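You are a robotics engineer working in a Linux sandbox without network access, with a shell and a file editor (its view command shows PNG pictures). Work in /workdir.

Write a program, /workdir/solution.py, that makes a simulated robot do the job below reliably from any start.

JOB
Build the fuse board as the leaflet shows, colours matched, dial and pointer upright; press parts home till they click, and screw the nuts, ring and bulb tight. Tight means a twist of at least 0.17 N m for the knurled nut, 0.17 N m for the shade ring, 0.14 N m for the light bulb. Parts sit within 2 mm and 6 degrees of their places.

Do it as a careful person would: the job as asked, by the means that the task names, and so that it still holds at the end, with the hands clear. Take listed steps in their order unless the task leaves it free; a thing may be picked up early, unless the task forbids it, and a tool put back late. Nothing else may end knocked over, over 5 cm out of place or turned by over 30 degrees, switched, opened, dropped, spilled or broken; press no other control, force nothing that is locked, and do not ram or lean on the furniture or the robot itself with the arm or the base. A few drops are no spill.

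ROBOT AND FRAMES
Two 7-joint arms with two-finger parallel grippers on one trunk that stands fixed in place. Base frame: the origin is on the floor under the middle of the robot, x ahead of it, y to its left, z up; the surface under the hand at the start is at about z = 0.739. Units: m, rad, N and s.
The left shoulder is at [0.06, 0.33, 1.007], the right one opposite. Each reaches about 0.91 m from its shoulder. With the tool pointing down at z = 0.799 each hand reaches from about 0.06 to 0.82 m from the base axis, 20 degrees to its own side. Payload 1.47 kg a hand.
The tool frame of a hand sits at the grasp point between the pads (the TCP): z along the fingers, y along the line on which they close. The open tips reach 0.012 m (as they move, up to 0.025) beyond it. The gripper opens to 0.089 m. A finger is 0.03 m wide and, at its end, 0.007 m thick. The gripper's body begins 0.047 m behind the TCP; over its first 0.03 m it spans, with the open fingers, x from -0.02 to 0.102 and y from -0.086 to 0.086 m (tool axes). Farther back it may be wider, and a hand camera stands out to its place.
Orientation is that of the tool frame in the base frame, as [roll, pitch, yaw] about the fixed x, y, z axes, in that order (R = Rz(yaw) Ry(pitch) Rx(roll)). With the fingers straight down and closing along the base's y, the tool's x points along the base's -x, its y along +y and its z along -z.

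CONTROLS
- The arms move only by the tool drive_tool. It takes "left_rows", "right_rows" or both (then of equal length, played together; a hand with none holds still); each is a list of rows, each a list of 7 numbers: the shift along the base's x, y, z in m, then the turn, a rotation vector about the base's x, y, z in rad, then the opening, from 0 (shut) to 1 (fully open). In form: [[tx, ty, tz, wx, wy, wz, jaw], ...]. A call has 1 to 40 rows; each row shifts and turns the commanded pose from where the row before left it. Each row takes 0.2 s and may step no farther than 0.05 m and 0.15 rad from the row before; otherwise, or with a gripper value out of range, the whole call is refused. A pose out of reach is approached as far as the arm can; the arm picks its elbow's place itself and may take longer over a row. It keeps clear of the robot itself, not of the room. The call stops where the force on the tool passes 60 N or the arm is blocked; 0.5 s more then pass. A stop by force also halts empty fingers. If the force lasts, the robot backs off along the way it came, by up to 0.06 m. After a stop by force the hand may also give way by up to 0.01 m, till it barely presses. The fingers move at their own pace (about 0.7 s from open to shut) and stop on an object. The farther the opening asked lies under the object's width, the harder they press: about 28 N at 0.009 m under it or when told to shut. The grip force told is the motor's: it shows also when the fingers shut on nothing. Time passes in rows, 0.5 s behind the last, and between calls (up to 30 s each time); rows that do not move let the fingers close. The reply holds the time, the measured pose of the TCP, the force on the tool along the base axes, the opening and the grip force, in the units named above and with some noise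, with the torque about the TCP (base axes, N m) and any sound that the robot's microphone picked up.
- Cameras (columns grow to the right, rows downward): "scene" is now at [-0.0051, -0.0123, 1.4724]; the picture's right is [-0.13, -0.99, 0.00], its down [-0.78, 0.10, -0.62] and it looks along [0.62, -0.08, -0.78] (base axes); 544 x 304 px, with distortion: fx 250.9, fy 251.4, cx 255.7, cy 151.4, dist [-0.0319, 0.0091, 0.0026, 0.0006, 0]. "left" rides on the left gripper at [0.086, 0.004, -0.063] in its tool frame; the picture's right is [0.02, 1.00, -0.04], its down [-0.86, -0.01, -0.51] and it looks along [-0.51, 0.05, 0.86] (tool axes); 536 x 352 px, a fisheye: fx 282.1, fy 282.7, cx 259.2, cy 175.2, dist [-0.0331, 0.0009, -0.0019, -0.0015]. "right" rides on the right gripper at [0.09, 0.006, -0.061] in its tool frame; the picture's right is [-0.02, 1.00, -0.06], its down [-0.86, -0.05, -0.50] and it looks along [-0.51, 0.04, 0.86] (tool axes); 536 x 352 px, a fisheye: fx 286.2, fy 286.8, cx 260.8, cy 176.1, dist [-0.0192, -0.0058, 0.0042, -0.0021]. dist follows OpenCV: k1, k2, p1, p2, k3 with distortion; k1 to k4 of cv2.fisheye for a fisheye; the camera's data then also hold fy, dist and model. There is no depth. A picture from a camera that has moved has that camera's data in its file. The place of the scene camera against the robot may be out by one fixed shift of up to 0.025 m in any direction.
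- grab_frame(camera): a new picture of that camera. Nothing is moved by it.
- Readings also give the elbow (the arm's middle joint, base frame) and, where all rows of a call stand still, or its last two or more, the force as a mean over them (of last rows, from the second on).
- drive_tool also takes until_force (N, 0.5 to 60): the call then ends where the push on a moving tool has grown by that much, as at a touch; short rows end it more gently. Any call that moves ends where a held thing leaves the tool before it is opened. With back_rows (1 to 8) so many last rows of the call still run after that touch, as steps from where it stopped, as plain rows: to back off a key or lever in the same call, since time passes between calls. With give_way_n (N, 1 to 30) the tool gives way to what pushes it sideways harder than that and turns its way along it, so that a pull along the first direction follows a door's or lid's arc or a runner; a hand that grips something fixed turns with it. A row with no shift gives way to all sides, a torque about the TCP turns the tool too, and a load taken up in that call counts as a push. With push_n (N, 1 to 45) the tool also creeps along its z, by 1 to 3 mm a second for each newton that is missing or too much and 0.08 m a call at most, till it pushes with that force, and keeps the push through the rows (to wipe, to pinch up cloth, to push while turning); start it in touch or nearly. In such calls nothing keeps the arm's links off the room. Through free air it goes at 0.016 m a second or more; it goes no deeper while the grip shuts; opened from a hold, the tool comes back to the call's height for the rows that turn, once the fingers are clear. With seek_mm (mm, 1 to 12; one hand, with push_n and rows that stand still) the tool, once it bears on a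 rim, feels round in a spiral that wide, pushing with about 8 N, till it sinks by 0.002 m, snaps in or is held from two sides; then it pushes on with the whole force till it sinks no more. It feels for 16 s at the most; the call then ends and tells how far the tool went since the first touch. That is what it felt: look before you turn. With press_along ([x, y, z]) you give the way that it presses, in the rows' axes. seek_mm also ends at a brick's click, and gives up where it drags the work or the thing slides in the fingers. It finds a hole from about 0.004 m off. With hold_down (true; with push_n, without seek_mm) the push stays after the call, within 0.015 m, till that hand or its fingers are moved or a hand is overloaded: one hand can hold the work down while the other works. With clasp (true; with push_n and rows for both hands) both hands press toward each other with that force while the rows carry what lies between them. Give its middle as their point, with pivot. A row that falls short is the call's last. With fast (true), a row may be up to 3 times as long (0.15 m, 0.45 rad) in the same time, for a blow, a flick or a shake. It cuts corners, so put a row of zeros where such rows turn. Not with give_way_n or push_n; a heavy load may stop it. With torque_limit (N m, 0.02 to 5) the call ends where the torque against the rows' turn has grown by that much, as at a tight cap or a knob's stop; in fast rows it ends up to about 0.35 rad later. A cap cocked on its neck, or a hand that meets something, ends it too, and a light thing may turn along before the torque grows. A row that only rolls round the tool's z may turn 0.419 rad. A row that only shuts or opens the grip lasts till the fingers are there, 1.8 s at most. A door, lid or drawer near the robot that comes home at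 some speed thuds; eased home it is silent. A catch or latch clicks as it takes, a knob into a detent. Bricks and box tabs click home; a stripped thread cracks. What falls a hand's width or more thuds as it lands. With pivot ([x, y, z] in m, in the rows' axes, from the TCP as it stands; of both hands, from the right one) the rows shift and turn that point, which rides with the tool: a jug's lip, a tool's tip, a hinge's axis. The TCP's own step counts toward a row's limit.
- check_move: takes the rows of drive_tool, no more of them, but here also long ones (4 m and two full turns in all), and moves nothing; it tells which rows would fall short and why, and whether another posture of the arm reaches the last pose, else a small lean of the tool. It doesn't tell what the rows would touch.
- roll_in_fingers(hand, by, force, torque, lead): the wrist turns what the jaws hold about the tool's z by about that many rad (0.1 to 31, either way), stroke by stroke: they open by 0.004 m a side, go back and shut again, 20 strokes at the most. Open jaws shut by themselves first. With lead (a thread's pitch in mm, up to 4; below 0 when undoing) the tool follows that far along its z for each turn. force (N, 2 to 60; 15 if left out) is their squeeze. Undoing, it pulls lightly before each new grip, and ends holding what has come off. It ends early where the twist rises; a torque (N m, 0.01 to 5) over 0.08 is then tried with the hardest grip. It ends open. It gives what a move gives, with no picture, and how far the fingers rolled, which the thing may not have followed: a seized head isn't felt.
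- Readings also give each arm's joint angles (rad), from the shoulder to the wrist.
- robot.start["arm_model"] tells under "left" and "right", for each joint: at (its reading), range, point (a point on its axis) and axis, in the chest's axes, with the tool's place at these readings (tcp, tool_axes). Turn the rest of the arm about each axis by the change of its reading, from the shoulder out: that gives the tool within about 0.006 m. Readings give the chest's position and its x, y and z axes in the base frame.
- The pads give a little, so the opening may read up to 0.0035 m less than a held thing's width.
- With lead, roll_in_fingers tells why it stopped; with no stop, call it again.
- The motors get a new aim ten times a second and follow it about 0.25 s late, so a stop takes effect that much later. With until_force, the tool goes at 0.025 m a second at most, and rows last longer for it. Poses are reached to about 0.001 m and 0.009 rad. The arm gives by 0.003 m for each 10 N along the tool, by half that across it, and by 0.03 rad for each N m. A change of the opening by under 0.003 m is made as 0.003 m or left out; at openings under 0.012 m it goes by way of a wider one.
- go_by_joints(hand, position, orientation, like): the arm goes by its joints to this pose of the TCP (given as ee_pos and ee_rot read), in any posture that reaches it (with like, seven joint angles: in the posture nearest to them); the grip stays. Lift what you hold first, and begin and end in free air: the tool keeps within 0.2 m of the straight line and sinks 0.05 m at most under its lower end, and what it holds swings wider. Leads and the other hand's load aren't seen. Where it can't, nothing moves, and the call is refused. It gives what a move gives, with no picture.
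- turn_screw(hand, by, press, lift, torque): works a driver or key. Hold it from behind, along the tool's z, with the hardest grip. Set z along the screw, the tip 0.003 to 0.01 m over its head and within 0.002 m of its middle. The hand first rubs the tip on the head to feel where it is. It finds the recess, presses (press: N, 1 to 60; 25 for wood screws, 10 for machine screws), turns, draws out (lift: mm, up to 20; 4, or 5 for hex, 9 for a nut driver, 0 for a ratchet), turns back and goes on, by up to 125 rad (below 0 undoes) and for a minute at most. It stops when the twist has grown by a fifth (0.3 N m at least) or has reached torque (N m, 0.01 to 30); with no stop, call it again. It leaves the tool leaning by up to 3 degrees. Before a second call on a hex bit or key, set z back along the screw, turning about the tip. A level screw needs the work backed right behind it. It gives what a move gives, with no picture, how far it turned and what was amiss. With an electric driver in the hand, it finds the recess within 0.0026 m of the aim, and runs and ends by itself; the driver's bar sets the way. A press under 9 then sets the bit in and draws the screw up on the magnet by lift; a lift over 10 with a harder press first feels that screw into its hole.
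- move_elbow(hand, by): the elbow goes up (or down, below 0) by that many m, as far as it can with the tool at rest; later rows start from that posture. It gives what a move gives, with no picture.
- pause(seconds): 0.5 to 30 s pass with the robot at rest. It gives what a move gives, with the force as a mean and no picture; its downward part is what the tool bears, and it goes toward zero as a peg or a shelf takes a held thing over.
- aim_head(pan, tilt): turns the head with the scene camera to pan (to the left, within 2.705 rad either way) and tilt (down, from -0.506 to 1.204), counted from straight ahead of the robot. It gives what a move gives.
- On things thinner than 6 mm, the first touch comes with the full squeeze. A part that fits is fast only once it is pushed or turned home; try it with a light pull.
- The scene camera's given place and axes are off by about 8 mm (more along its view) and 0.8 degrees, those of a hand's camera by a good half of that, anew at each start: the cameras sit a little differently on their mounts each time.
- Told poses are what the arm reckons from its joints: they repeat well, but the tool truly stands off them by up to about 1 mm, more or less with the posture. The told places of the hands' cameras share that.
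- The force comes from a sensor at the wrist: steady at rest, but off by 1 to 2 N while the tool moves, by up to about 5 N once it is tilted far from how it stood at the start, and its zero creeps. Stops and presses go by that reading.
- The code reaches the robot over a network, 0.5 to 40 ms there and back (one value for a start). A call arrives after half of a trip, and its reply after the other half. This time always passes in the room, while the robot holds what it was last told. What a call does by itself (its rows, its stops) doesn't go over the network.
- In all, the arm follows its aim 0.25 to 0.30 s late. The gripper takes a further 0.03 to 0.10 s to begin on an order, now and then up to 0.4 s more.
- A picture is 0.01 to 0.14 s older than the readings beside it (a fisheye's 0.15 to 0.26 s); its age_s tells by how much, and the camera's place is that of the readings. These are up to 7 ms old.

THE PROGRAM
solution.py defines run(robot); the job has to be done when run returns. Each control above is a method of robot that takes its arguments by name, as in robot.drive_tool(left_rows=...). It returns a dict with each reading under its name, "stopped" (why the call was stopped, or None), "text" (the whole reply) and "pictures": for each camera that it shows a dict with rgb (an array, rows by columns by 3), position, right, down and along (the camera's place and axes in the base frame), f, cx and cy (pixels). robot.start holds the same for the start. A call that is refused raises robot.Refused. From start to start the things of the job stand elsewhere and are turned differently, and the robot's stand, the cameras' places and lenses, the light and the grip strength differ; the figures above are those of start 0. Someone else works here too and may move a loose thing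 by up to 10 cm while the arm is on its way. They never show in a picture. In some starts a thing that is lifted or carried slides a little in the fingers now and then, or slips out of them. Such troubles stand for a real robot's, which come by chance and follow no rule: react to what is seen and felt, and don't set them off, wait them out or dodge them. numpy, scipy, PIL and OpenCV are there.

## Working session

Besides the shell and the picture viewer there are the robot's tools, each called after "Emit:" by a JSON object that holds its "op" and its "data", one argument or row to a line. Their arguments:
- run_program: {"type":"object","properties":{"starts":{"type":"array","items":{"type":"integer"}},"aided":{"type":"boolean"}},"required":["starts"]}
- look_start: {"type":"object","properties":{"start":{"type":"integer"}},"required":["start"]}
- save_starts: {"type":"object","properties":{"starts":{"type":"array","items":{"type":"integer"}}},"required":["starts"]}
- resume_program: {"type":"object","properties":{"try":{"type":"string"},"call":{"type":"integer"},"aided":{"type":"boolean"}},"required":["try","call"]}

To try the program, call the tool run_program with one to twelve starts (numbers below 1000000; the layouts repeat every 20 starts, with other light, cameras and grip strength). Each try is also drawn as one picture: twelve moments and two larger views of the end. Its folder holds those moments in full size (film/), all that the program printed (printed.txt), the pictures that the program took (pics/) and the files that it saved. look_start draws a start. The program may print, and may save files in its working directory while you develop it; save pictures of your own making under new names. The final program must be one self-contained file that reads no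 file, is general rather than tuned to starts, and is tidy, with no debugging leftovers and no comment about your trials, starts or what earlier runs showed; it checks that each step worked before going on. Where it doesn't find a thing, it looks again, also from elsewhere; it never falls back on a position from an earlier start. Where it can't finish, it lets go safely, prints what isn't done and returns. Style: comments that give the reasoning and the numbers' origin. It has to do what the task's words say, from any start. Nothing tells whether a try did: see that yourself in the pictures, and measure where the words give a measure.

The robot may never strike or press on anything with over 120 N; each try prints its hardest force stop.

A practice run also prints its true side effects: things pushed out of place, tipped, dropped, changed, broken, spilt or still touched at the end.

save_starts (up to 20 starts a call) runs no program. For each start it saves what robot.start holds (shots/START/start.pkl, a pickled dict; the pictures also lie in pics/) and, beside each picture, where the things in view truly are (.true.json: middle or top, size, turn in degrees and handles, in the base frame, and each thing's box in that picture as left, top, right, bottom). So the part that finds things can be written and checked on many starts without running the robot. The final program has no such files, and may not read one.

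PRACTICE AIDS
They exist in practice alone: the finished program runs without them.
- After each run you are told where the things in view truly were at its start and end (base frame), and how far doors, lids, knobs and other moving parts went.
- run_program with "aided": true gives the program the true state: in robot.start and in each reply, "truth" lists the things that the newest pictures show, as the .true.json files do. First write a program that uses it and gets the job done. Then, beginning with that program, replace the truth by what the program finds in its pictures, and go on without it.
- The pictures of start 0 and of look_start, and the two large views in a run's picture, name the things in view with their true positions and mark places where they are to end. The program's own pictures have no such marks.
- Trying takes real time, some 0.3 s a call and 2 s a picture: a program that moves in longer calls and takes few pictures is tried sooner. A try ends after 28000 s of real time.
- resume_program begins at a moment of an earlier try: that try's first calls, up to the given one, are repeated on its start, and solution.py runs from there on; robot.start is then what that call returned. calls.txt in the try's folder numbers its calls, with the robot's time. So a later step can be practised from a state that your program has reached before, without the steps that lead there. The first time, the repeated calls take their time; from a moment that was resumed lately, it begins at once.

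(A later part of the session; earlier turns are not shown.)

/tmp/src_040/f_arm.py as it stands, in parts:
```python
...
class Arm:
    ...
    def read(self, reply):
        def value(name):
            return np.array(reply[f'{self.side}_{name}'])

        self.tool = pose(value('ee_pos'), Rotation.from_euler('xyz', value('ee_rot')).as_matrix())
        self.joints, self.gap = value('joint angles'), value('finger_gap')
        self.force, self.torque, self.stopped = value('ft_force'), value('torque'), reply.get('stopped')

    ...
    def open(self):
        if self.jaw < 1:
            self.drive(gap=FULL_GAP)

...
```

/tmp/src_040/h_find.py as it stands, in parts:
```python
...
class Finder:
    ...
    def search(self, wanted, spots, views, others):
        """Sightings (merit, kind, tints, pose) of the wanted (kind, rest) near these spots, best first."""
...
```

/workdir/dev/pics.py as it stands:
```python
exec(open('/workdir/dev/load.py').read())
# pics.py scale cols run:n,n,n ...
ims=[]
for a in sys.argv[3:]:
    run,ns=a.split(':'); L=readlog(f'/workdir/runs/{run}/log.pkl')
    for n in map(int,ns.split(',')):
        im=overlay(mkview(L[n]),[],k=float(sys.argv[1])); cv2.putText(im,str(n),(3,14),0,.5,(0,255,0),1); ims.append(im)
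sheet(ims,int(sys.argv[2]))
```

```bash
cd /workdir && cat src/d_kin.py src/e_bench.py
```

```text
# ---------------------------------------------------------------------------------------------
# The arms' geometry. The link lengths are those of robot.start["arm_model"] with all joints at
# zero; the left arm counts every other joint the opposite way.

SHOULDER = {'left': np.array([0.06, 0.33, 1.0069]), 'right': np.array([0.06, -0.33, 1.0069])}
JOINT_SIGN = {'left': np.array([-1, 1, -1, 1, -1, 1, -1]), 'right': np.ones(7)}
JOINT_LOW = np.array([-3.054, -2.024, -3.054, -0.052, -3.054, -1.658, -3.054])
JOINT_HIGH = np.array([3.054, 2.059, 3.054, 3.159, 3.054, 3.106, 3.054])
UPPER_ARM, FOREARM = np.array([0.0525, 0, 0.293]), np.array([-0.0775, 0, 0.3425])
WRIST_TO_TCP = np.array([-0.076, 0, 0.2469])
LONGEST_STRETCH = 0.646     # shoulder to wrist; 0.649 is dead straight


def hinge(axis, angles):
    """A stack of turns about y (axis 1) or z (axis 2)."""
    i, j = (axis + 1) % 3, (axis + 2) % 3
    T = np.tile(np.eye(4), (len(angles), 1, 1))
    T[:, i, i] = T[:, j, j] = np.cos(angles)
    T[:, j, i], T[:, i, j] = np.sin(angles), -np.sin(angles)
    return T


def link_frames(side, joints):
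    """Frames of the elbow, the wrist and the tool for each row of joint angles."""
    q = (np.atleast_2d(joints) * JOINT_SIGN[side]).T
    elbow = (pose(SHOULDER[side]) @ hinge(2, q[0]) @ hinge(1, q[1]) @ hinge(2, q[2])
             @ pose(UPPER_ARM) @ hinge(1, q[3]))
    wrist = elbow @ pose(FOREARM) @ hinge(2, q[4]) @ hinge(1, q[5])
    return elbow, wrist, wrist @ pose(WRIST_TO_TCP) @ hinge(2, q[6] + np.pi)


def within_limits(angles):
    return ((angles > JOINT_LOW + 0.1) & (angles < JOINT_HIGH - 0.1)).all(1)


def joint_angles(side, tools, swivel=0.0, bend=1):
    """Joint angles (NaN if there are none) for a stack of tool poses.

    swivel leans the elbow out of the upright plane, towards the right; bend is the sign of the
    sixth joint. The wrist sits beside the tool's axis, in one plane with it and the forearm, so
    its place is found by a few rounds of substitution.
    """
    a, b = np.linalg.norm(UPPER_ARM), np.linalg.norm(FOREARM)
    kink_a, kink_b = np.arcsin(UPPER_ARM[0] / a), np.arcsin(-FOREARM[0] / b)
    along = tools[:, :3, 2]
    flange = tools[:, :3, 3] - WRIST_TO_TCP[2] * along - SHOULDER[side]
    wrist = flange
    for _ in range(8):
        span, line, before = np.linalg.norm(wrist, axis=1, keepdims=True), unit(wrist), wrist
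        left = unit(cross(Z, line))
        up = cross(line, left) * np.cos(swivel) - left * np.sin(swivel)
        at_wrist = np.arccos(np.clip((b * b + span ** 2 - a * a) / (2 * b * span), -1, 1))
        fore = line * np.cos(at_wrist + kink_b) - up * np.sin(at_wrist + kink_b)
        inward = -bend * unit(fore - along * dot(fore, along)[:, None])
        wrist = flange - WRIST_TO_TCP[0] * inward
    at_shoulder = np.arccos(np.clip((a * a + span ** 2 - b * b) / (2 * a * span), -1, 1))
    upper = line * np.cos(at_shoulder + kink_a) + up * np.sin(at_shoulder + kink_a)
    elbow_axis, wrist_axis = cross(up, line), cross(along, inward)
    shoulder_axis = unit(cross(Z, upper))
    shoulder_axis *= np.where(dot(shoulder_axis, elbow_axis) < 0, -1, 1)[:, None]

    def about(axis, u, v):
        return np.arctan2(dot(cross(u, v), axis), dot(u, v))

    q = np.stack([about(Z, Y, shoulder_axis), about(shoulder_axis, Z, upper),
                  about(upper, shoulder_axis, elbow_axis),
                  (at_wrist + at_shoulder)[:, 0] + kink_a + kink_b,
                  about(fore, elbow_axis, wrist_axis), about(wrist_axis, fore, along),
                  about(along, inward, -tools[:, :3, 0])], 1)
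    good = (span[:, 0] < LONGEST_STRETCH) & (np.linalg.norm(wrist - before, axis=1) < MM) & within_limits(q)
    return np.where(good[:, None], q * JOINT_SIGN[side], np.nan)


# ---------------------------------------------------------------------------------------------
# The room that the arms have: a height map of the bench, the wall on its left, the other arm.

CELL = 2.5 * MM
MAP_CORNER, MAP_SIZE = np.array([0.1, -0.85]), (420, 680)
TALLEST = 0.30      # the leaflet

# Balls that hold the left arm's links, as (x, y, z, radius) in the frames of the elbow, the wrist
# and the tool; measured in the head's pictures. The right arm is their mirror image.
ELBOW_BALLS = np.array([(0, 0, 0, 0.065), (0, 0.08, 0, 0.065), (-0.07, 0.08, 0.02, 0.07),
                        (-0.078, 0.03, 0.11, 0.06), (-0.078, 0, 0.2, 0.05), (-0.078, -0.02, 0.28, 0.06)])
WRIST_BALLS = np.array([(0, -0.02, 0, 0.06), (0, 0.05, -0.03, 0.06), (-0.06, 0.035, -0.03, 0.06),
                        (-0.076, 0, 0.02, 0.05), (-0.076, 0, 0.07, 0.045)])
HAND_BALLS = np.array([(0, 0, -0.1, 0.075), (0.075, 0, -0.07, 0.045), (0, 0, -0.02, 0.06)])
# In the base frame: the arms' feet, the beam that bears them, and the head's post.
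TRUNK_BALLS = np.array([(0.06, y, z, 0.085) for y in (-0.33, 0.33) for z in (0.8, 0.9, 1.0)]
                       + [(0.02, y, 0.68, 0.14) for y in (-0.2, -0.1, 0, 0.1, 0.2)]
                       + [(-0.03, 0, z, 0.12) for z in (0.8, 0.9, 1.0, 1.1, 1.2, 1.3, 1.45)])


def disc(radius):
    return cv2.getStructuringElement(cv2.MORPH_ELLIPSE, (2 * radius + 1, 2 * radius + 1))


def carried(frames, points):
    """The points as each of a stack of frames carries them."""
    return points @ frames[:, :3, :3].transpose(0, 2, 1) + frames[:, None, :3, 3]


def finger_points(gap):
    # Sections of a finger: distance from its tip, thickness, half width (mm).
    sections = ((0, 7, 15), (8, 9, 15), (16, 11, 15), (27, 14, 15), (42, 22, 16), (58, 33, 18), (75, 42, 20))
    return np.array([(x * half * MM, side * (gap / 2 + y * MM), fingertip(gap) - back * MM)
                     for back, thickness, half in sections for y in (0, thickness)
                     for x in (-1, -0.5, 0, 0.5, 1) for side in (-1, 1)])


# Points 8 mm inside the gripper's body and its camera.
BODY_POINTS = np.vstack([0.051 * circle(16) + z * Z for z in (-0.085, -0.11, -0.135, -0.16)]
                        + list(itertools.product((0.055, 0.075, 0.096), (-0.015, 0.015), (-0.055, -0.1))))


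def arm_balls(side, joints):
    """Centres (for each posture) and radii of the arm's balls; the hand's three come last."""
    frames, mirror = link_frames(side, joints), (1, 1 if side == 'left' else -1, 1)
    balls = (ELBOW_BALLS, WRIST_BALLS, HAND_BALLS)
    return (np.concatenate([carried(T, b[:, :3] * mirror) for T, b in zip(frames, balls)], 1),
            np.vstack(balls)[:, 3])


class Bench:
    def __init__(self):
        self.top = 0.739        # as the task tells it, till it is measured
        self.wall = None        # normal and offset
        self.wood = {}          # the wood's tones in each camera
        self.clear = np.full(MAP_SIZE, TALLEST, 'f4')       # the least height seen through
        self.maps = None

    def places(self, cells, height=0.0):
        return np.insert(MAP_CORNER + cells * CELL, 2, self.top + height, axis=-1)

    def cells(self, points):
        return ((points[..., :2] - MAP_CORNER) / CELL).round().astype('i4').clip(0, np.subtract(MAP_SIZE, 1))

    def grid(self, stride, height=0.0):
        return self.places(np.moveaxis(np.indices(MAP_SIZE)[:, ::stride, ::stride], 0, -1), height)

    def learn_wood(self, views):
        """Most of the bench before the robot is bare, and wood is warmer than what lies on it."""
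        near = self.grid(3)
        near = near[(np.abs(near[..., :2] - (0.45, -0.05)) < (0.12, 0.4)).all(2)]
        for side in {view.side for view in views}:
            tones = np.vstack([sample(v.tones, v.project(near))[v.shows(v.project(near))]
                               for v in views if v.side == side])
            warmth = tones[:, 0] + tones[:, 1]
            wood = np.median(tones[warmth > np.median(warmth)], 0)
            for _ in range(3):
                wood = np.median(tones[np.linalg.norm((tones - wood)[:, :2], axis=1) < 0.12], 0)
            self.wood[side] = wood

    def bare(self, view):
        """The pixels that show bare wood: its hue, no edge, and part of a large patch."""
        hue = np.linalg.norm((view.tones - self.wood[view.side])[..., :2], axis=2)
        slope = np.sqrt(sum(cv2.Sobel(view.tones, -1, i, 1 - i) ** 2 for i in (0, 1)).sum(2)) / 8
        mask = ((cv2.blur(hue, (3, 3)) < 0.11) & (slope < 0.055) & (view.valid > 0)).astype('u1')
        _, labels, stats, _ = cv2.connectedComponentsWithStats(cv2.morphologyEx(mask, cv2.MORPH_OPEN, disc(2)))
        return ((labels > 0) & (stats[labels, cv2.CC_STAT_AREA] > 400)).astype('u1')

    def carve(self, view):
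        """Where bare wood shows through a place, nothing stands that high."""
        bare = self.bare(view)
        for height in (0, 0.015, 0.03, 0.045, 0.06, 0.08):
            cells = np.argwhere(self.clear > height + MM)
            cells = cells[np.abs(cells - self.cells(view.eye)).max(1) < 0.6 / CELL]
            seen = sample(bare, view.project(self.places(cells, height))) > 0
            self.clear[tuple(cells[seen].T)] = height

    def find_wall(self):
        """The wall runs along the wood's left edge, some 2 cm beyond it."""
        wood = cv2.morphologyEx((self.clear == 0).astype('u1'), cv2.MORPH_OPEN, disc(4))
        rows = np.flatnonzero(wood.any(1))[::2]
        edge = self.places(np.c_[rows, MAP_SIZE[1] - 1 - wood[rows, ::-1].argmax(1)])
        normals = circle(720)[130:231]
        offsets = normals @ edge.T
        beyond = offsets[:, None, :] - offsets[:, :, None]
        support = (np.exp(-(beyond / (5 * MM)) ** 2) - 2 * (beyond > 12 * MM)).sum(2)
        i, j = np.unravel_index(support.argmax(), support.shape)
        self.wall = normals[i], max(offsets[i, j], normals[i] @ SHOULDER['left'] + 0.1) + 0.015

    def stamp(self, things):
        heights = np.zeros(MAP_SIZE, 'f4')
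        pieces = [apply(T, corners) for shape, T in things for corners in shape.corners]
        for points in sorted(pieces, key=lambda p: p[:, 2].max()):
            outline = cv2.convexHull(self.cells(points)[:, ::-1].astype('i4'))
            cv2.fillConvexPoly(heights, outline, points[:, 2].max() - self.top)
        return heights

    def vacate(self, things):
        self.clear[cv2.dilate(self.stamp(things), disc(5)) > 0] = 0

    def block(self, things, height):
        self.clear[self.stamp(things) > 0] = height

    def furnish(self, things, taken=()):
        """Makes the height maps, widened for fingers, gripper and arm, with these (shape, pose).

        taken: things that are about to be picked up, and so are in nobody's way.
        """
        known = self.stamp(things)
        unknown = np.where(cv2.dilate(known + self.stamp(taken), disc(5)) > 0, 0, self.clear)
        # What was never seen through is taken to rise like the leaflet: by 3 in 2 from its front
        # edge, and steeply from its sides.
        seen, rows = unknown == 0, np.arange(MAP_SIZE[0], dtype='f4')[:, None]
        behind = (rows - np.maximum(np.maximum.accumulate(rows * seen), seen.argmax(0))).clip(0)
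        inside = cv2.distanceTransform((~seen).astype('u1'), cv2.DIST_L2, 3)
        ramp = (0.012 + np.minimum(1.5 * behind, 4 * inside) * CELL).astype('f4')
        fine = np.maximum(cv2.dilate(known, disc(1)), np.minimum(unknown, ramp))
        self.maps = fine, cv2.dilate(fine, disc(4)), cv2.dilate(fine, disc(4), iterations=5)

    def free_spots(self, radius):
        """Roomy places to set a part down: handy for the left arm, for the right, and for both."""
        grid = self.grid(1)
        room = cv2.distanceTransform((self.maps[0] == 0).astype('u1'), cv2.DIST_L2, 5) * CELL - radius
        awkward = [np.abs(np.linalg.norm((grid - at)[..., :2], axis=2) - 0.42) for at in SHOULDER.values()]
        walled = (grid @ self.wall[0] - self.wall[1] + 0.25).clip(0)
        worth = room.clip(None, 0.07) - (room < 0.02) - 0.2 * walled - 0.03 * np.abs(grid[..., 1])
        best = {(worth - 0.8 * a ** 2).argmax() for a in (*awkward, np.maximum(*awkward))}
        return grid.reshape(-1, 3)[sorted(best)]

    def headroom(self, points, level):
        cells = self.cells(points)
        over = points[..., 2] - self.top - self.maps[level][cells[..., 0], cells[..., 1]]
        return np.minimum(over, self.wall[1] - points @ self.wall[0])

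    def hand_room(self, tools, gap, level=0):
        """The least clearance of the gripper at each of these poses."""
        return np.minimum(self.headroom(carried(tools, finger_points(gap)), level).min(1),
                          self.headroom(carried(tools, BODY_POINTS), 1).min(1) - 11 * MM)

    def arm_room(self, arm, joints, other_joints):
        """The least clearance of the links, for each posture, to the room and the rest of the robot."""
        centres, radii = arm_balls(arm.side, joints)
        room = (self.headroom(centres[:, :-3], 2) - radii[:-3]).min(1)
        others, sizes = arm_balls(arm.other.side, other_joints)
        others, sizes = np.vstack([others[0], TRUNK_BALLS[:, :3]]), np.r_[sizes + 0.02, TRUNK_BALLS[:, 3]]
        apart = np.linalg.norm(centres[:, :, None] - others, axis=3) - radii[:, None] - sizes
        return np.minimum(room, apart.min((1, 2)))
```

```bash
cd /workdir && cat > dev/joints.py <<'EOF'
import sys, pickle, numpy as np
np.set_printoptions(precision=3, suppress=True, linewidth=200)
def readlog(path):
    out = []
    with open(path, 'rb') as f:
        while True:
            try: out.append(pickle.load(f))
            except (EOFError, pickle.UnpicklingError): return out
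run, t0, t1, every = sys.argv[1], float(sys.argv[2]), float(sys.argv[3]), int(sys.argv[4])
n = 0
for c, k, rep in readlog(f'/workdir/runs/{run}/tape.pkl'):
    if c != 'state' and isinstance(rep, dict) and t0 <= rep['clock'] <= t1:
        side = k.get('hand') or ('left' if 'left_rows' in k else 'right')
        if n % every == 0 or c != 'drive_tool':
            print('%.1f' % rep['clock'], c[:5], np.array(rep[side + '_joint angles']), np.array(rep[side + '_ee_rot']), np.array(rep[side + '_torque']))
        n += 1
EOF
python3 dev/joints.py 040_start53 1430 1597 4
```

```text
1434.0 roll_ [ 1.033  0.745 -0.475  1.447  0.363  1.03   3.025] [-3.134  0.009 -2.542] [-0.23 -0.3   0.01]
1438.0 drive [ 1.037  0.747 -0.48   1.445  0.367  1.03   3.049] [-3.136  0.009 -2.567] [-0.19 -0.32  0.02]
1441.0 drive [ 1.199  0.834 -0.731  1.428  0.581  1.098  3.06 ] [-3.136  0.007 -2.691] [-0.13 -0.29  0.02]
1444.0 drive [ 1.349  0.988 -1.025  1.4    0.855  1.225  3.056] [-3.14   0.005 -2.81 ] [-0.19 -0.31  0.02]
1515.0 roll_ [ 1.044  0.766 -0.492  1.422  0.374  1.052  3.018] [-3.129 -0.004 -2.536] [-0.17 -0.33  0.02]
1519.6 drive [ 1.045  0.766 -0.497  1.421  0.377  1.052  3.04 ] [-3.129 -0.003 -2.562] [-0.17 -0.3   0.03]
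1522.6 drive [ 1.19   0.845 -0.724  1.407  0.576  1.112  3.058] [-3.133 -0.002 -2.681] [-0.19 -0.32  0.05]
1525.6 drive [ 1.339  0.993 -1.018  1.384  0.852  1.234  3.051] [-3.136 -0.002 -2.798] [-0.05 -0.27  0.03]
1528.6 drive [ 1.436  1.218 -1.335  1.353  1.164  1.431  3.054] [-3.133 -0.002 -2.9  ] [-0.15 -0.35  0.17]
1531.6 drive [ 1.457  1.504 -1.684  1.349  1.525  1.693  3.053] [-3.135  0.004 -2.951] [-0.21 -0.23  0.11]
1534.6 drive [ 1.466  1.506 -1.684  1.358  1.522  1.686  3.056] [-3.131  0.009 -2.955] [-0.26 -0.35  0.11]
1537.6 drive [ 1.47   1.595 -1.789  1.374  1.632  1.77   3.056] [-3.133  0.01  -2.953] [-0.15 -0.38  0.05]
1540.6 drive [ 1.48   1.574 -1.763  1.382  1.602  1.744  3.054] [-3.133  0.014 -2.953] [-0.24 -0.35  0.09]
1543.6 drive [ 1.489  1.574 -1.761  1.386  1.6    1.742  3.06 ] [-3.131  0.014 -2.955] [-0.29 -0.4   0.06]
1546.6 drive [ 1.503  1.571 -1.759  1.391  1.599  1.742  3.06 ] [-3.134  0.012 -2.946] [-0.25 -0.43  0.03]
1549.6 drive [ 1.508  1.571 -1.758  1.393  1.595  1.742  3.06 ] [-3.131  0.014 -2.943] [-0.25 -0.38  0.04]
1552.6 drive [ 1.522  1.569 -1.754  1.401  1.595  1.737  3.06 ] [-3.136  0.015 -2.937] [-0.29 -0.44  0.01]
1555.6 drive [ 1.534  1.569 -1.754  1.405  1.592  1.731  3.065] [-3.131  0.019 -2.934] [-0.26 -0.41  0.05]
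1558.7 drive [ 1.541  1.566 -1.751  1.403  1.59   1.73   3.063] [-3.133  0.019 -2.925] [-0.25 -0.42  0.1 ]
1561.7 drive [ 1.553  1.566 -1.747  1.412  1.59   1.726  3.06 ] [-3.137  0.019 -2.917] [-0.35 -0.38  0.03]
1583.7 roll_ [ 1.55   1.326 -1.477  1.398  1.311  1.522  0.11 ] [3.14  0.    0.063] [-0.21 -0.32  0.01]
1588.2 drive [ 1.55   1.326 -1.475  1.396  1.311  1.522  0.129] [3.138 0.    0.042] [-0.26 -0.33  0.23]
1591.2 drive [ 1.552  1.326 -1.475  1.4    1.311  1.52   0.176] [ 3.14   0.    -0.005] [-0.13 -0.35  0.22]
1594.2 drive [ 1.552  1.325 -1.475  1.4    1.311  1.52   0.232] [ 3.142  0.    -0.061] [-0.25 -0.33  0.25]
```

```bash
cd /workdir && cat src/h_find.py && grep -c crack runs/03[5-9]_start*/printed.txt runs/040_start*/printed.txt | grep -v ':0'
```

```text
# ---------------------------------------------------------------------------------------------
# Finding things in the pictures.

RED, YELLOW, BLUE = 'red', 'yellow', 'blue'
GROUND, EDGE_LAYER = ANY + 1, ANY + 2       # the layers that follow the paints'
AIM_HEIGHT = 0.015                          # about the middle of a part

# Mean and spread of each paint's tones, less the panel's in the same camera.
TONES = {WHITE: ((0.16, 0.11, 0.15), (0.04, 0.06, 0.32)), BLACK: ((0.18, 0.08, -1.0), (0.06, 0.09, 0.32)),
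         BRASS: ((0.35, 0.6, -0.35), (0.06, 0.11, 0.38)), BROWN: ((0.47, 0.33, -0.85), (0.08, 0.1, 0.3)),
         STEEL: ((0.18, 0.1, -0.3), (0.06, 0.09, 0.3)), PANEL: ((0, 0, 0), (0.03, 0.03, 0.25)),
         RED: ((1.05, 0.22, -0.7), (0.35, 0.15, 0.35)), YELLOW: ((0.36, 1.1, -0.4), (0.06, 0.42, 0.33)),
         BLUE: ((-0.12, -0.45, -0.6), (0.2, 0.22, 0.3)), TIMBER: ((0.38, 0.38, -0.7), (0.12, 0.2, 0.4))}


def likelihood(tones, mean, spread):
    """A density with long tails, as shade and blur often carry a pixel far from its paint."""
    far = (tones - np.float32(mean)) / np.float32(spread)
    return (1 + dot(far, far) / 6) ** -4.5 / np.prod(spread)


class Finder:
    def __init__(self, bench):
        self.bench, self.panel = bench, {}

    def find_board(self, views):
        """A rough pose and size: the panel is the one large thing with a cool colour."""
        grid = self.bench.grid(2, PANEL_TOP * MM)
        tones, weights = 0, 1e-9
        for view in views:
            pixels = view.project(grid)
            weight = view.shows(pixels)[..., None] * unit(view.eye - grid)[..., 2:] ** 6
            tones, weights = tones + weight * (sample(view.tones, pixels) - self.bench.wood[view.side]), weights + weight
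        tones = (tones / weights).astype('f4')
        broad = cv2.medianBlur((tones * 100 + 150).clip(0, 255).astype('u1'), 29) / 100 - 1.5
        within = (np.abs(grid[..., 0] - 0.55) < 0.25) & (grid @ self.bench.wall[0] < self.bench.wall[1] - 0.1)
        redness = np.where(within & (grid[..., 1] > -0.45), cv2.blur(broad[..., 0], (15, 15)), 9)
        seed = np.unravel_index(redness.argmin(), redness.shape)
        mask = np.linalg.norm((tones - broad[seed]) / (0.075, 0.11, 0.6), axis=2) < 1
        labels = cv2.connectedComponents(cv2.morphologyEx(mask.astype('u1'), cv2.MORPH_OPEN, disc(2)))[1]
        near = labels[(np.linalg.norm(grid - grid[seed], axis=2) < 0.1) & (labels > 0)]
        if not len(near):
            raise Trouble('the board is not in sight')
        middle, size, angle = cv2.minAreaRect(grid[labels == np.bincount(near).argmax()][:, :2].astype('f4'))
        T = pose((*middle, self.bench.top)) @ turn((angle + 90 * (size[0] < size[1])) * DEG * Z)
        scale = (sum(size) + 0.01) / sum(BOARD_SIZE) / MM
        # The coloured patches tell which edge is the top.
        patches = np.array([(x + dx, PATCH_Y, 0) for x in WAYS for dx in (-8, 0, 8)]) * scale * MM
        colour = np.linalg.norm((tones - broad[seed])[..., :2], axis=2)
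        return max((T, T @ turn(np.pi * Z)),
                   key=lambda T: colour[tuple(self.bench.cells(apply(T, patches)).T // 2)].sum()), scale

    def tones_of(self, shape, T, views, paint):
        """The tones of the pixels that show this paint of the shape."""
        tones = []
        for view in views:
            points, _, paints = shape.skin_seen(apply(inverse(T), view.eye))
            pixels = view.project(apply(T, points[paints == paint]))
            tones.append(sample(view.tones, pixels)[view.shows(pixels)] - self.panel.get(view.side, 0))
        return np.vstack(tones)

    def learn_panel(self, board, T, views):
        self.panel = {side: np.median(self.tones_of(board, T, [v for v in views if v.side == side], PANEL), 0)
                      for side in self.bench.wood}

    @staticmethod
    def tints(tones):
        """How far these tones, on the whole, depart from white towards each tint."""
        hue = unit((tones[:, :2] - TONES[WHITE][0][:2]).sum(0))
        return {c: hue @ unit(np.subtract(TONES[c][0], TONES[WHITE][0])[:2]) for c in (RED, YELLOW, BLUE)}

    def patch_colours(self, board, scale, views):
        """The colours of the three ways, from left to right; the board bears the leaflet's marks."""
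        tints = []
        for x in WAYS:
            points = apply(board, np.array([(x + dx, PATCH_Y, PANEL_TOP) for dx in (-8, 0, 8)]) * scale * MM)
            tints.append(self.tints(np.vstack([sample(v.tones, v.project(points)) - self.panel[v.side]
                                               for v in self.best_views(points[1], views, (), 3)])))
        return max(itertools.permutations(tints[0]), key=lambda order: sum(t[c] for t, c in zip(tints, order)))

    def paint_layers(self, tones, side, outside=True):
        """For each paint, and for the ground, how much these tones speak for it (0 to 1)."""
        wood = self.bench.wood[side].copy()
        # The light falls unevenly, so the wood's brightness is taken from among these tones.
        alike = np.linalg.norm((tones - wood)[..., :2], axis=-1) < 0.06
        wood[2] = np.median(np.r_[tones[alike & outside][:, 2], wood[2]])
        wood = likelihood(tones, wood, (0.03, 0.04, 0.17))
        p = {paint: likelihood(tones - self.panel[side], *TONES[paint]) for paint in TONES}
        p[TINT], p[ANY] = p[RED] + p[YELLOW] + p[BLUE], 3.0
        ground = wood + p[PANEL]
        return np.array([p[k] / (p[k] + (wood if k == PANEL else ground) + 3) for k in range(GROUND)]
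                        + [ground / (ground + 3)], 'f4')

    def merit(self, shape, T, views, others=()):
        """How well the pictures agree with the shape at T (0 to 1): colours, edges, surroundings."""
        sums, totals = np.zeros(3), np.full(3, 1e-9)
        for view in views:
            points, areas, paints = shape.skin_seen(apply(inverse(T), view.eye))
            pixels = view.project(apply(T, points))
            areas = areas * (view.shows(pixels) & ~view.hidden(apply(T, points), others)) / areas.sum()
            edges = view.project(view.outline(shape, T, others)[0])
            if len(edges) < 8:
                continue
            ring = around(edges, 2 + 2.5 * MM * view.focal[0] / np.linalg.norm(view.eye - T[:3, 3]))
            layers = self.paint_layers(sample(view.tones, np.vstack([pixels, ring])), view.side,
                                       np.arange(-len(pixels), 16) >= 0)
            painted = areas * (paints != ANY)
            sums += (painted @ layers[paints, np.arange(len(paints))], areas.sum() * view.agreement(shape, T, others),
                     view.shows(ring) @ layers[GROUND, -16:])
            totals += painted.sum(), areas.sum(), view.shows(ring).sum()
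        self.terms = sums / totals  # DEV
        colours, edges, ground = sums / totals
        return (0.45 * colours + 0.55 * edges) * (0.4 + 0.6 * ground) * min(1, totals[1] / 0.3)

    @staticmethod
    def best_views(point, views, others, count):
        """The pictures that show this place nearest, steepest and least covered."""
        places = point + np.vstack([0.03 * circle(8), 0.012 * circle(8)])
        worth = [np.mean(v.shows(v.project(places)) & ~v.hidden(places, others)) ** 3
                 * (v.eye[2] - point[2]) / np.linalg.norm(v.eye - point) ** 2.5 for v in views]
        return [views[i] for i in np.argsort(worth)[::-1][:count] if worth[i] > max(0.2, 0.4 * max(worth))]

    def scan(self, view, spot, wanted):
        """The best template of each (kind, rest) within 3 cm of a spot: (score, kind, rest, pose)."""
        sight = unit(view.eye - spot - AIM_HEIGHT * Z)
        facing, slant = turn(np.arctan2(sight[1], sight[0]) * Z), np.arccos(sight[2])
        axes = (facing @ turn(slant * Y))[:3, :2].T * PIXEL
        pixels = view.project(spot + AIM_HEIGHT * Z + np.moveaxis(np.mgrid[-69:70, -69:70], 0, -1) @ axes)
        rgb = cv2.GaussianBlur(sample(view.rgb, pixels).astype('f4'), (0, 0), 0.7)
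        across, down = (cv2.Sobel(rgb, -1, i, 1 - i) / 4 for i in (1, 0))
        rises = np.array([np.linalg.norm(down * c - across * s, axis=2) for c, s, _ in circle(12)[:6]])
        rises *= (rises / (rises.max(0) + 1)) ** 4
        layers = np.vstack([self.paint_layers(sample(view.tones, pixels), view.side), rises / (rises + 14)])
        layers = (np.where(view.shows(pixels), layers, 0.35) * 255).astype('u1')
        windows = np.lib.stride_tricks.sliding_window_view(layers, (39, 39), (1, 2))
        for kind, rest in wanted:
            poses, t = kind.looks(rest, round(slant / 0.2) * 0.2)
            scores = windows[t[..., 0], t[..., 1] + 50, t[..., 2] + 50].sum(1, dtype='u2')
            i, *place = np.unravel_index(scores.argmax(), scores.shape)
            shift = np.subtract(place, 19) @ axes
            yield scores.max() / 96 / 255, kind, rest, pose(spot + shift - sight * shift[2] / sight[2]) @ facing @ poses[i]

    def search(self, wanted, spots, views, others):
        """Sightings (merit, kind, tints, pose) of the wanted (kind, rest) near these spots, best first."""
        guesses = [guess for spot in spots for view in self.best_views(spot + AIM_HEIGHT * Z, views, others, 1)
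                   for guess in self.scan(view, spot, wanted)]
        tried, sightings = {pair: [] for pair in wanted}, []
        for score, kind, rest, T in sorted(guesses, key=lambda g: -g[0]):
            before = tried[kind, rest]
            if score > 0.35 and len(before) < 10 and all(distance(T, U) > 0.01 for U in before):
                before.append(T)
                best = self.best_views(apply(T, kind.shape.middle), views, others, 3)
                if best:
                    sightings.append(self.examine(kind, T, best, others))
        return sorted(sightings, key=lambda s: -s[0])

    def examine(self, kind, T, views, others):
        size = views[0].focal[0] * MM / np.linalg.norm(views[0].eye - T[:3, 3])
        T = fit(kind.shape, T, views, FLAT, np.maximum(2, size * np.array([3.5, 2.5, 2, 1.5, 1])), others)
        tints = self.tints(self.tones_of(kind.shape, T, views, TINT))
        return self.merit(kind.shape, T, views, others), kind, tints, T
```

```bash
cd /workdir && python3 dev/pics.py 1 2 040_start53:102,103,104,105 && sed -n 1400,1406p runs/040_start53/printed.txt | cut -c1-150; grep -m1 " board \[" runs/040_start53/printed.txt
```

```text
    picture 103 real 2269 cpu 59
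1610.5 l go_by [356.9, 190.0, 1004.5] F [-0.3, -0.2, -0.7] g0.0 
1611.3 l drive d=[0.0, 0.0, 0.0] [356.9, 190.0, 1004.6] F [-0.3, -0.2, -0.6] g0.0 
    picture 104 real 2272 cpu 59
    board found again [0.4379 0.1473]
    seated 
1615.7 l go_by [300.8, 479.6, 1080.3] F [-0.7, 0.0, -0.8] g0.0 
    board [0.4437 0.1471 0.7351] 0.952252242366337 [np.float64(0.84), np.float64(0.81), np.float64(0.75), np.float64(0.75), np.float64(0.86), np.float64(0.68), np.float64(0.49), np.float64(0.0), np.float64(0.59), np.float64(0.62), np.float64(0.76), np.float64(0.75), np.float64(0.69), np.float64(0.0)]
```

View /workdir/v/a.png

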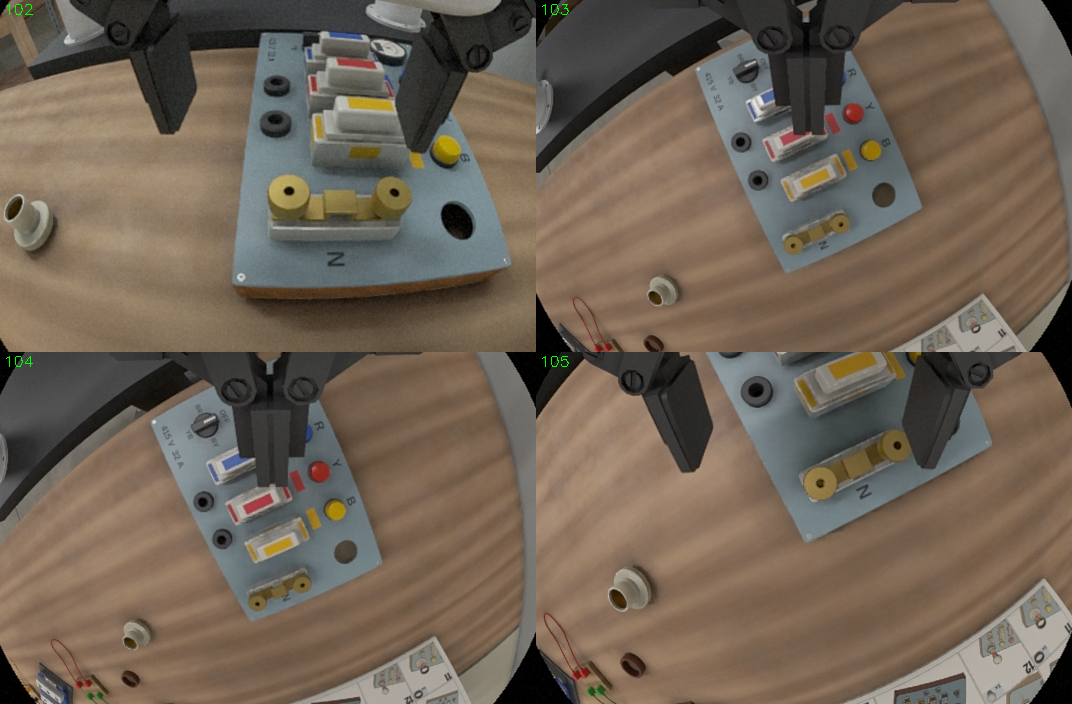

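```bash
cd /workdir && python3 - <<'EOF'
import glob,re
for f in sorted(glob.glob('runs/0[2-4]*_start*/printed.txt')):
    L=open(f).read().split('\n'); step=''
    for l in L:
        if '=====' in l: step=l.strip()
        m=re.search(r'board moved \[\s*(\S+)\s+(\S+)\s*\] (\S+) agree (\S+)',l)
        if m and abs(float(m[3]))>1.5 and float(m[4])>0.48: print(f,step,l.strip())
        if 'board found again' in l and 0: print(f,step,l.strip())
EOF
sed -n 1,120p src/c_view.py
```

```text
# ---------------------------------------------------------------------------------------------
# Pictures, and fitting a drawing to them.

FULL_GAP = 0.089


def fingertip(gap):
    """How far the tips reach beyond the TCP: they ride on 55 mm links, 12 mm open, 25 mm at most."""
    return np.sqrt(0.055 ** 2 - (gap / 2 - 0.009) ** 2) - 0.030


def sample(image, pixels):
    """Bilinear values at an array of (column, row); zero outside the picture."""
    flat = pixels.reshape(-1, 2).astype('f4')
    grid = np.zeros((len(flat) // 256 + 1, 256, 2), 'f4')
    grid.reshape(-1, 2)[:len(flat)] = flat
    values = cv2.remap(image, grid, None, cv2.INTER_LINEAR).reshape(-1, *image.shape[2:])
    return values[:len(flat)].reshape(pixels.shape[:-1] + image.shape[2:])


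class View:
    """One picture of a hand's camera, with the camera's pose and its fisheye lens."""

    def __init__(self, data, side, tool, gap, error):
        self.rgb, self.side, self.tool, self.gap = data['rgb'], side, tool, gap
        axes = np.array([data['right'], data['down'], data['along']]).T
        self.told = pose(data['position'], Rotation.from_matrix(axes).as_matrix())
        self.focal, self.centre = np.array([data['f'], data['fy']]), np.array([data['cx'], data['cy']])
        self.dist = data['dist']
        # Redness, yellowness and brightness, as logarithms: shade then changes only the last.
        logs = np.log(cv2.GaussianBlur(self.rgb.astype('f4'), (0, 0), 0.8) + 6)
        self.tones = cv2.transform(logs, np.array([[1, -1, 0], [0, 1, -1], [1 / 3, 1 / 3, 1 / 3]]))
        self.lens = np.zeros(self.rgb.shape[:2], 'u1')
        self.lens[3:-3, 3:-3] = 255
        # The corners lie outside the lens's circle and are black.
        labels = cv2.connectedComponents((self.rgb.max(2) < 9).astype('u1'))[1]
        corners = np.isin(labels, labels[[0, 0, -1, -1], [0, -1, 0, -1]]) & (labels > 0)
        rows, columns = np.indices(labels.shape)
        corners &= np.hypot(columns - self.centre[0], rows - self.centre[1]) > 0.85 * data['f']
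        self.lens[cv2.dilate(corners.astype('u1'), np.ones((13, 13))) > 0] = 0
        self.correct(error)

    def correct(self, error):
        """Takes the camera's error on its mount into account, and masks the fingers."""
        self.pose, self.valid = self.told @ error, self.lens.copy()
        self.eye = self.pose[:3, 3]
        # Sections of a finger: distance from its tip, inner and outer face, half width (mm).
        sections = ((0, 0, 7, 15), (40, 0, 17, 15), (42, 2, 24, 16), (75, -3, 42, 20))
        for side, pair in itertools.product((-1, 1), (sections[:2], sections[2:])):
            corners = [(s * half * MM, side * (self.gap / 2 + y * MM), fingertip(self.gap) - back * MM)
                       for back, *faces, half in pair for y in faces for s in (-1, 0, 1)]
            outline = cv2.convexHull(self.project(apply(self.tool, corners)).round().astype('i4'))
            cv2.polylines(cv2.fillConvexPoly(self.valid, outline, 0), [outline], True, 0, 10)

    def project(self, points):
        p, k = (np.asarray(points) - self.eye) @ self.pose[:3, :3], self.dist
        r = np.hypot(p[..., 0], p[..., 1]) + 1e-12
        t = np.arctan2(r, p[..., 2])
        s = np.minimum(t * t, 1.5)
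        gain = t * (1 + s * (k[0] + s * (k[1] + s * (k[2] + s * k[3])))) / r
        return p[..., :2] * gain[..., None] * self.focal + self.centre

    def shows(self, pixels):
        return sample(self.valid, pixels) == 255

    def outline(self, shape, T, others=()):
        """The visible edge samples, as points and short strokes along the edges."""
        points, strokes = shape.edges_seen(apply(inverse(T), self.eye))
        points, strokes = apply(T, points), strokes @ T[:3, :3].T
        keep = self.shows(self.project(points)) & ~self.hidden(points, others)
        return points[keep], strokes[keep]

    def hidden(self, points, others):
        hit = np.zeros(len(points), bool)
        for shape, T in others:
            local, eye = apply(inverse(T), points), apply(inverse(T), self.eye)
            miss = np.linalg.norm(cross(unit(eye - local), shape.middle - local), axis=1)
            near = miss < shape.radius
            if near.any():
                hit[near] |= shape.hides(local[near], eye)
        return hit

    def nearest_edges(self, pixels, normals, reach):
        """How far along each normal the likeliest edge lies (pixels), and how plain it is (0..1)."""
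        steps = np.arange(-np.ceil(reach) - 2, np.ceil(reach) + 2.1, 0.5)
        line = pixels[:, None] + steps[:, None] * normals[:, None]
        aside = normals[:, None, ::-1] * (1, -1)
        colour = sample(self.rgb, np.array([line - aside, line, line + aside])).mean(0, dtype='f4')
        rise = np.linalg.norm(colour[:, 4:] + colour[:, 3:-1] - colour[:, 1:-3] - colour[:, :-4], axis=2)
        before, here, after = rise[:, :-2], rise[:, 1:-1], rise[:, 2:]
        steps, rows = steps[3:-3], np.arange(len(pixels))
        merit = np.sqrt(here) * (here > before) * (here >= after) * np.exp(-(steps / reach) ** 2)
        best = merit.argmax(1)
        a, b, c = before[rows, best], here[rows, best], after[rows, best]
        offset = steps[best] + 0.25 * (c - a) / np.maximum(2 * b - a - c, 1e-3)
        return offset.clip(-reach - 1, reach + 1), (merit[rows, best] > 0) * b ** 2 / (b ** 2 + 25 ** 2)

    def agreement(self, shape, T, others=()):
        """The share of the shape's visible edges that lie on edges of the picture."""
        points, strokes = self.outline(shape, T, others)
        pixels = self.project(points)
        ways = self.project(points + strokes) - pixels
        miss, plain = self.nearest_edges(pixels, unit(ways)[:, ::-1] * (1, -1), 2.5)
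        lengths = np.linalg.norm(ways, axis=1)
        allowed = 1 + 0.5 * MM * self.focal[0] / np.linalg.norm(points - self.eye, axis=1)
        return lengths @ (plain * np.exp(-(miss / allowed) ** 2)) / max(lengths.sum(), 20)

    def match(self, points, strokes, reach):
        """For each edge sample: its place, d(pixel)/d(place), its miss and its weight."""
        pixels = self.project(points)
        way = self.project(points + strokes) - pixels
        normals = unit(way)[:, ::-1] * (1, -1)
        miss, plain = self.nearest_edges(pixels, normals, reach)
        slope = dot(self.project(points[:, None] + 1e-5 * np.eye(3)) - pixels[:, None], normals[:, None])
        weight = plain * np.minimum(np.linalg.norm(way, axis=1), 4) / (1 + (miss / (0.4 * reach)) ** 2) ** 2
        return points, slope / 1e-5, miss, weight
```

```bash
cd /workdir && diff -rq src dev/src_040; python3 - <<'EOF'
import json,glob
for s in (0,1,2,3,18):
    for f in sorted(glob.glob(f'shots/{s}/pics/*scene*.true.json'))[:1]:
        d=json.load(open(f)); d=d if isinstance(d,list) else d.get('things',d)
        print(s,[(t['name'],t['size']) for t in d if 'fuse base' in t['name'] or t['name']=='fuse board'][:2])
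EOF
sed -n 538,580p runs/040_start38/printed.txt | cut -c1-170; sed -n 899,920p runs/040_start38/printed.txt | cut -c1-170
```

```text
0 [('fuse board', [0.312, 0.208, 0.065]), ('red-marked fuse base', [0.03, 0.074, 0.026])]
1 [('fuse board', [0.333, 0.222, 0.07]), ('yellow-marked fuse base', [0.032, 0.079, 0.028])]
2 [('fuse board', [0.332, 0.222, 0.069]), ('red-marked fuse base', [0.032, 0.079, 0.028])]
3 [('fuse board', [0.343, 0.229, 0.072]), ('red-marked fuse base', [0.033, 0.081, 0.029])]
18 [('fuse board', [0.314, 0.209, 0.066]), ('red-marked fuse base', [0.03, 0.074, 0.027])]
    ===== fuse base
    plan 4.26 left lean 38>38 w74.0 o89.0 False [ 0.4145 -0.1034  0.7618] ('blue', array([-0.4, -1. ,  1. ]))
 548.4 l drive d=[0.0, 0.0, 0.0] [652.7, 157.3, 871.8] F [-0.4, -0.7, -0.3] g88.8 
 550.4 l go_by [885.7, 290.8, 872.1] F [0.5, -1.1, -0.8] g88.8 
 552.0 l go_by [885.9, 290.5, 844.3] F [0.3, -1.5, -0.4] g88.8 
 553.5 l drive d=[0.0, 0.0, 0.0] [886.0, 290.6, 841.8] F [0.4, -1.3, -0.7] g88.8 
    picture 47 real 612 cpu 34
    confirm fuse base 0.86 [0.95 0.81 0.98] rivals [('0.86', 0), ('0.84', 179), ('0.61', 90)] moved [0.4 0.1] TRUE-est(tool) [-0.6  0.5 -0.1] tilt 0 yaw -166.0/-166
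    plan 4.27 left lean 38>38 w74.0 o89.0 False [ 0.4116 -0.1005  0.7618] ('blue', array([-0.6, -0.9,  1. ]))
 554.9 l drive d=[-0.1, 0.0, 0.0] [886.0, 290.5, 842.1] F [0.6, -1.2, -0.6] g88.8 
 558.1 l drive until_force=4 d=[-0.1, 0.1, -60.3] [885.2, 291.0, 782.1] F [0.5, -1.0, -0.4] g88.8 
 559.5 l drive until_force=4 d=[0.7, -0.4, -20.3] [885.6, 290.7, 778.4] F [0.6, -1.3, -0.6] g88.8 stopped in row 5 (left hand): FORCE
fuse base: the fingers met something; trying again
 560.9 l drive d=[0.0, 0.0, 80.0] [885.2, 290.7, 859.2] F [0.3, -1.5, -0.9] g88.8 
    @ call 397
    ===== fuse base
    plan 4.27 left lean 38>38 w74.0 o89.0 False [ 0.4116 -0.1005  0.7618] ('blue', array([-0.6, -0.9,  1. ]))
 562.4 l go_by [885.7, 290.6, 841.6] F [0.4, -1.2, -0.8] g88.8 
 563.2 l drive d=[0.0, 0.0, 0.0] [885.6, 290.6, 841.5] F [0.4, -1.3, -0.7] g88.8 
    picture 48 real 621 cpu 36
    confirm fuse base 0.87 [0.96 0.82 0.98] rivals [('0.87', 0), ('0.83', 179), ('0.57', 90)] moved [-0.1  0. ] TRUE-est(tool) [-0.5  0.5  0. ] tilt 0 yaw -166.0/-166
    plan 4.27 left lean 38>38 w74.0 o89.0 False [ 0.4116 -0.1005  0.7618] ('blue', array([-0.6, -0.9,  1. ]))
 564.6 l drive d=[0.1, 0.1, 0.3] [885.6, 290.6, 841.5] F [0.5, -1.5, -0.4] g88.8 
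 567.6 l drive until_force=4 d=[0.1, 0.1, -59.7] [886.2, 290.4, 782.9] F [0.3, -1.4, -0.6] g88.8 
 570.2 l drive until_force=4 d=[-0.5, 0.3, -21.1] [885.4, 290.9, 766.5] F [0.4, -1.2, -0.4] g88.8 stopped in row 11 (left hand): FORCE
fuse base: the fingers met something; trying again
 571.6 l drive d=[0.0, 0.0, 80.0] [885.9, 290.6, 846.8] F [0.5, -1.4, -0.9] g88.8 
    @ call 404
    ===== fuse base
    plan 4.32 left lean 38>38 w74.0 o89.0 False [ 0.4075 -0.0994  0.7618] ('blue', array([-0.6, -0.9,  1. ]))
 573.2 l go_by [885.3, 290.5, 841.7] F [0.5, -1.2, -0.6] g88.8 
 573.9 l drive d=[0.0, 0.0, 0.0] [885.3, 290.5, 841.6] F [0.5, -1.3, -0.7] g88.8 
    picture 49 real 629 cpu 37
    confirm fuse base 0.87 [0.94 0.82 0.99] rivals [('0.86', 0), ('0.84', 179), ('0.52', 90)] moved [-0.2  0. ] TRUE-est(tool) [-0.3  0.5  0.2] tilt 0 yaw -166.0/-166
    plan 4.32 left lean 38>38 w74.0 o89.0 False [ 0.4075 -0.0994  0.7618] ('blue', array([-0.6, -0.9,  1. ]))
 575.4 l drive d=[0.2, 0.2, 0.2] [886.2, 290.5, 841.8] F [0.5, -1.2, -0.9] g88.8 
 578.4 l drive until_force=4 d=[-0.7, 0.2, -60.0] [885.2, 291.0, 781.9] F [0.3, -1.4, -0.7] g88.8 
 581.1 l drive until_force=4 d=[0.3, -0.3, -20.1] [884.9, 291.2, 762.3] F [-0.1, -0.7, 0.4] g88.8 
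 582.6 l drive d=[0.0, 0.0, 0.0] [884.7, 290.7, 762.1] F [0.3, -1.6, -0.2] g79.6 
 583.5 l drive d=[0.0, 0.0, 0.0] [884.7, 291.0, 762.1] F [0.2, -1.4, -0.5] g88.8 
fuse base: the grip is askew; trying again
 584.9 l drive d=[0.0, 0.0, 80.0] [885.1, 291.2, 842.3] F [0.4, -1.7, -0.9] g88.8 
    @ call 413
    ===== fuse base
    plan 5.10 left lean 38>38 w74.0 o89.0 False [ 0.3545 -0.0809  0.7618] ('blue', array([-0.6, -0.9,  1. ]))
 925.1 l go_by [886.3, 290.4, 841.5] F [0.4, -1.3, -1.2] g88.8 
 925.8 l drive d=[0.0, 0.0, 0.0] [886.3, 290.5, 841.6] F [0.3, -1.0, -1.0] g88.8 
    picture 89 real 983 cpu 98
    confirm fuse base 0.88 [0.95 0.83 0.99] rivals [('0.88', 0), ('0.86', 179), ('0.63', 90)] moved [ 0.1 -0.3] TRUE-est(tool) [-0.   0.4  0.4] tilt 0 yaw -165.0/-165
    plan 5.10 left lean 38>38 w74.0 o89.0 False [ 0.3545 -0.0809  0.7618] ('blue', array([-0.6, -0.9,  1. ]))
 927.5 l drive d=[0.8, -0.0, 0.2] [887.7, 290.9, 842.4] F [0.4, -1.3, -0.5] g88.8 
 930.7 l drive until_force=4 d=[-0.6, -0.4, -60.6] [887.3, 291.1, 781.1] F [0.6, -1.1, -0.8] g88.8 
 933.2 l drive until_force=4 d=[-0.2, -0.6, -19.3] [887.8, 290.6, 762.6] F [0.3, -0.4, 0.2] g88.8 
 934.7 l drive d=[0.0, 0.0, 0.0] [887.7, 289.7, 762.2] F [0.2, -0.4, 1.0] g79.6 
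 936.2 l drive d=[0.0, 0.0, 80.0] [887.1, 290.3, 841.7] F [0.1, -1.0, -2.3] g79.6 
 937.2 l go_by [866.7, 290.9, 944.2] F [0.9, -0.5, -1.9] g79.6 
 940.9 l go_by [354.9, -81.0, 842.3] F [-0.4, 0.2, -0.7] g79.6 
 944.4 l drive until_force=4 d=[-0.4, 0.1, -72.5] [354.9, -80.7, 769.1] F [-0.1, 0.2, -0.6] g79.6 
 946.1 l drive until_force=4 d=[-0.4, -0.2, -11.3] [355.3, -80.8, 762.5] F [-0.1, 0.4, 0.7] g79.6 stopped in row 6 (left hand): FORCE
    set down at 0.7
 947.2 l drive d=[0.0, 0.0, 0.0] [355.3, -80.7, 762.5] F [0.0, 0.2, 0.4] g79.6 
 948.2 l drive d=[0.0, 0.0, 0.0] [355.3, -80.6, 762.5] F [0.0, 0.3, 0.5] g88.8 
 949.5 l drive d=[0.0, 0.0, 79.3] [354.6, -80.9, 840.9] F [-0.2, 0.2, 0.4] g88.8 
    @ call 650
    ===== fuse base
```

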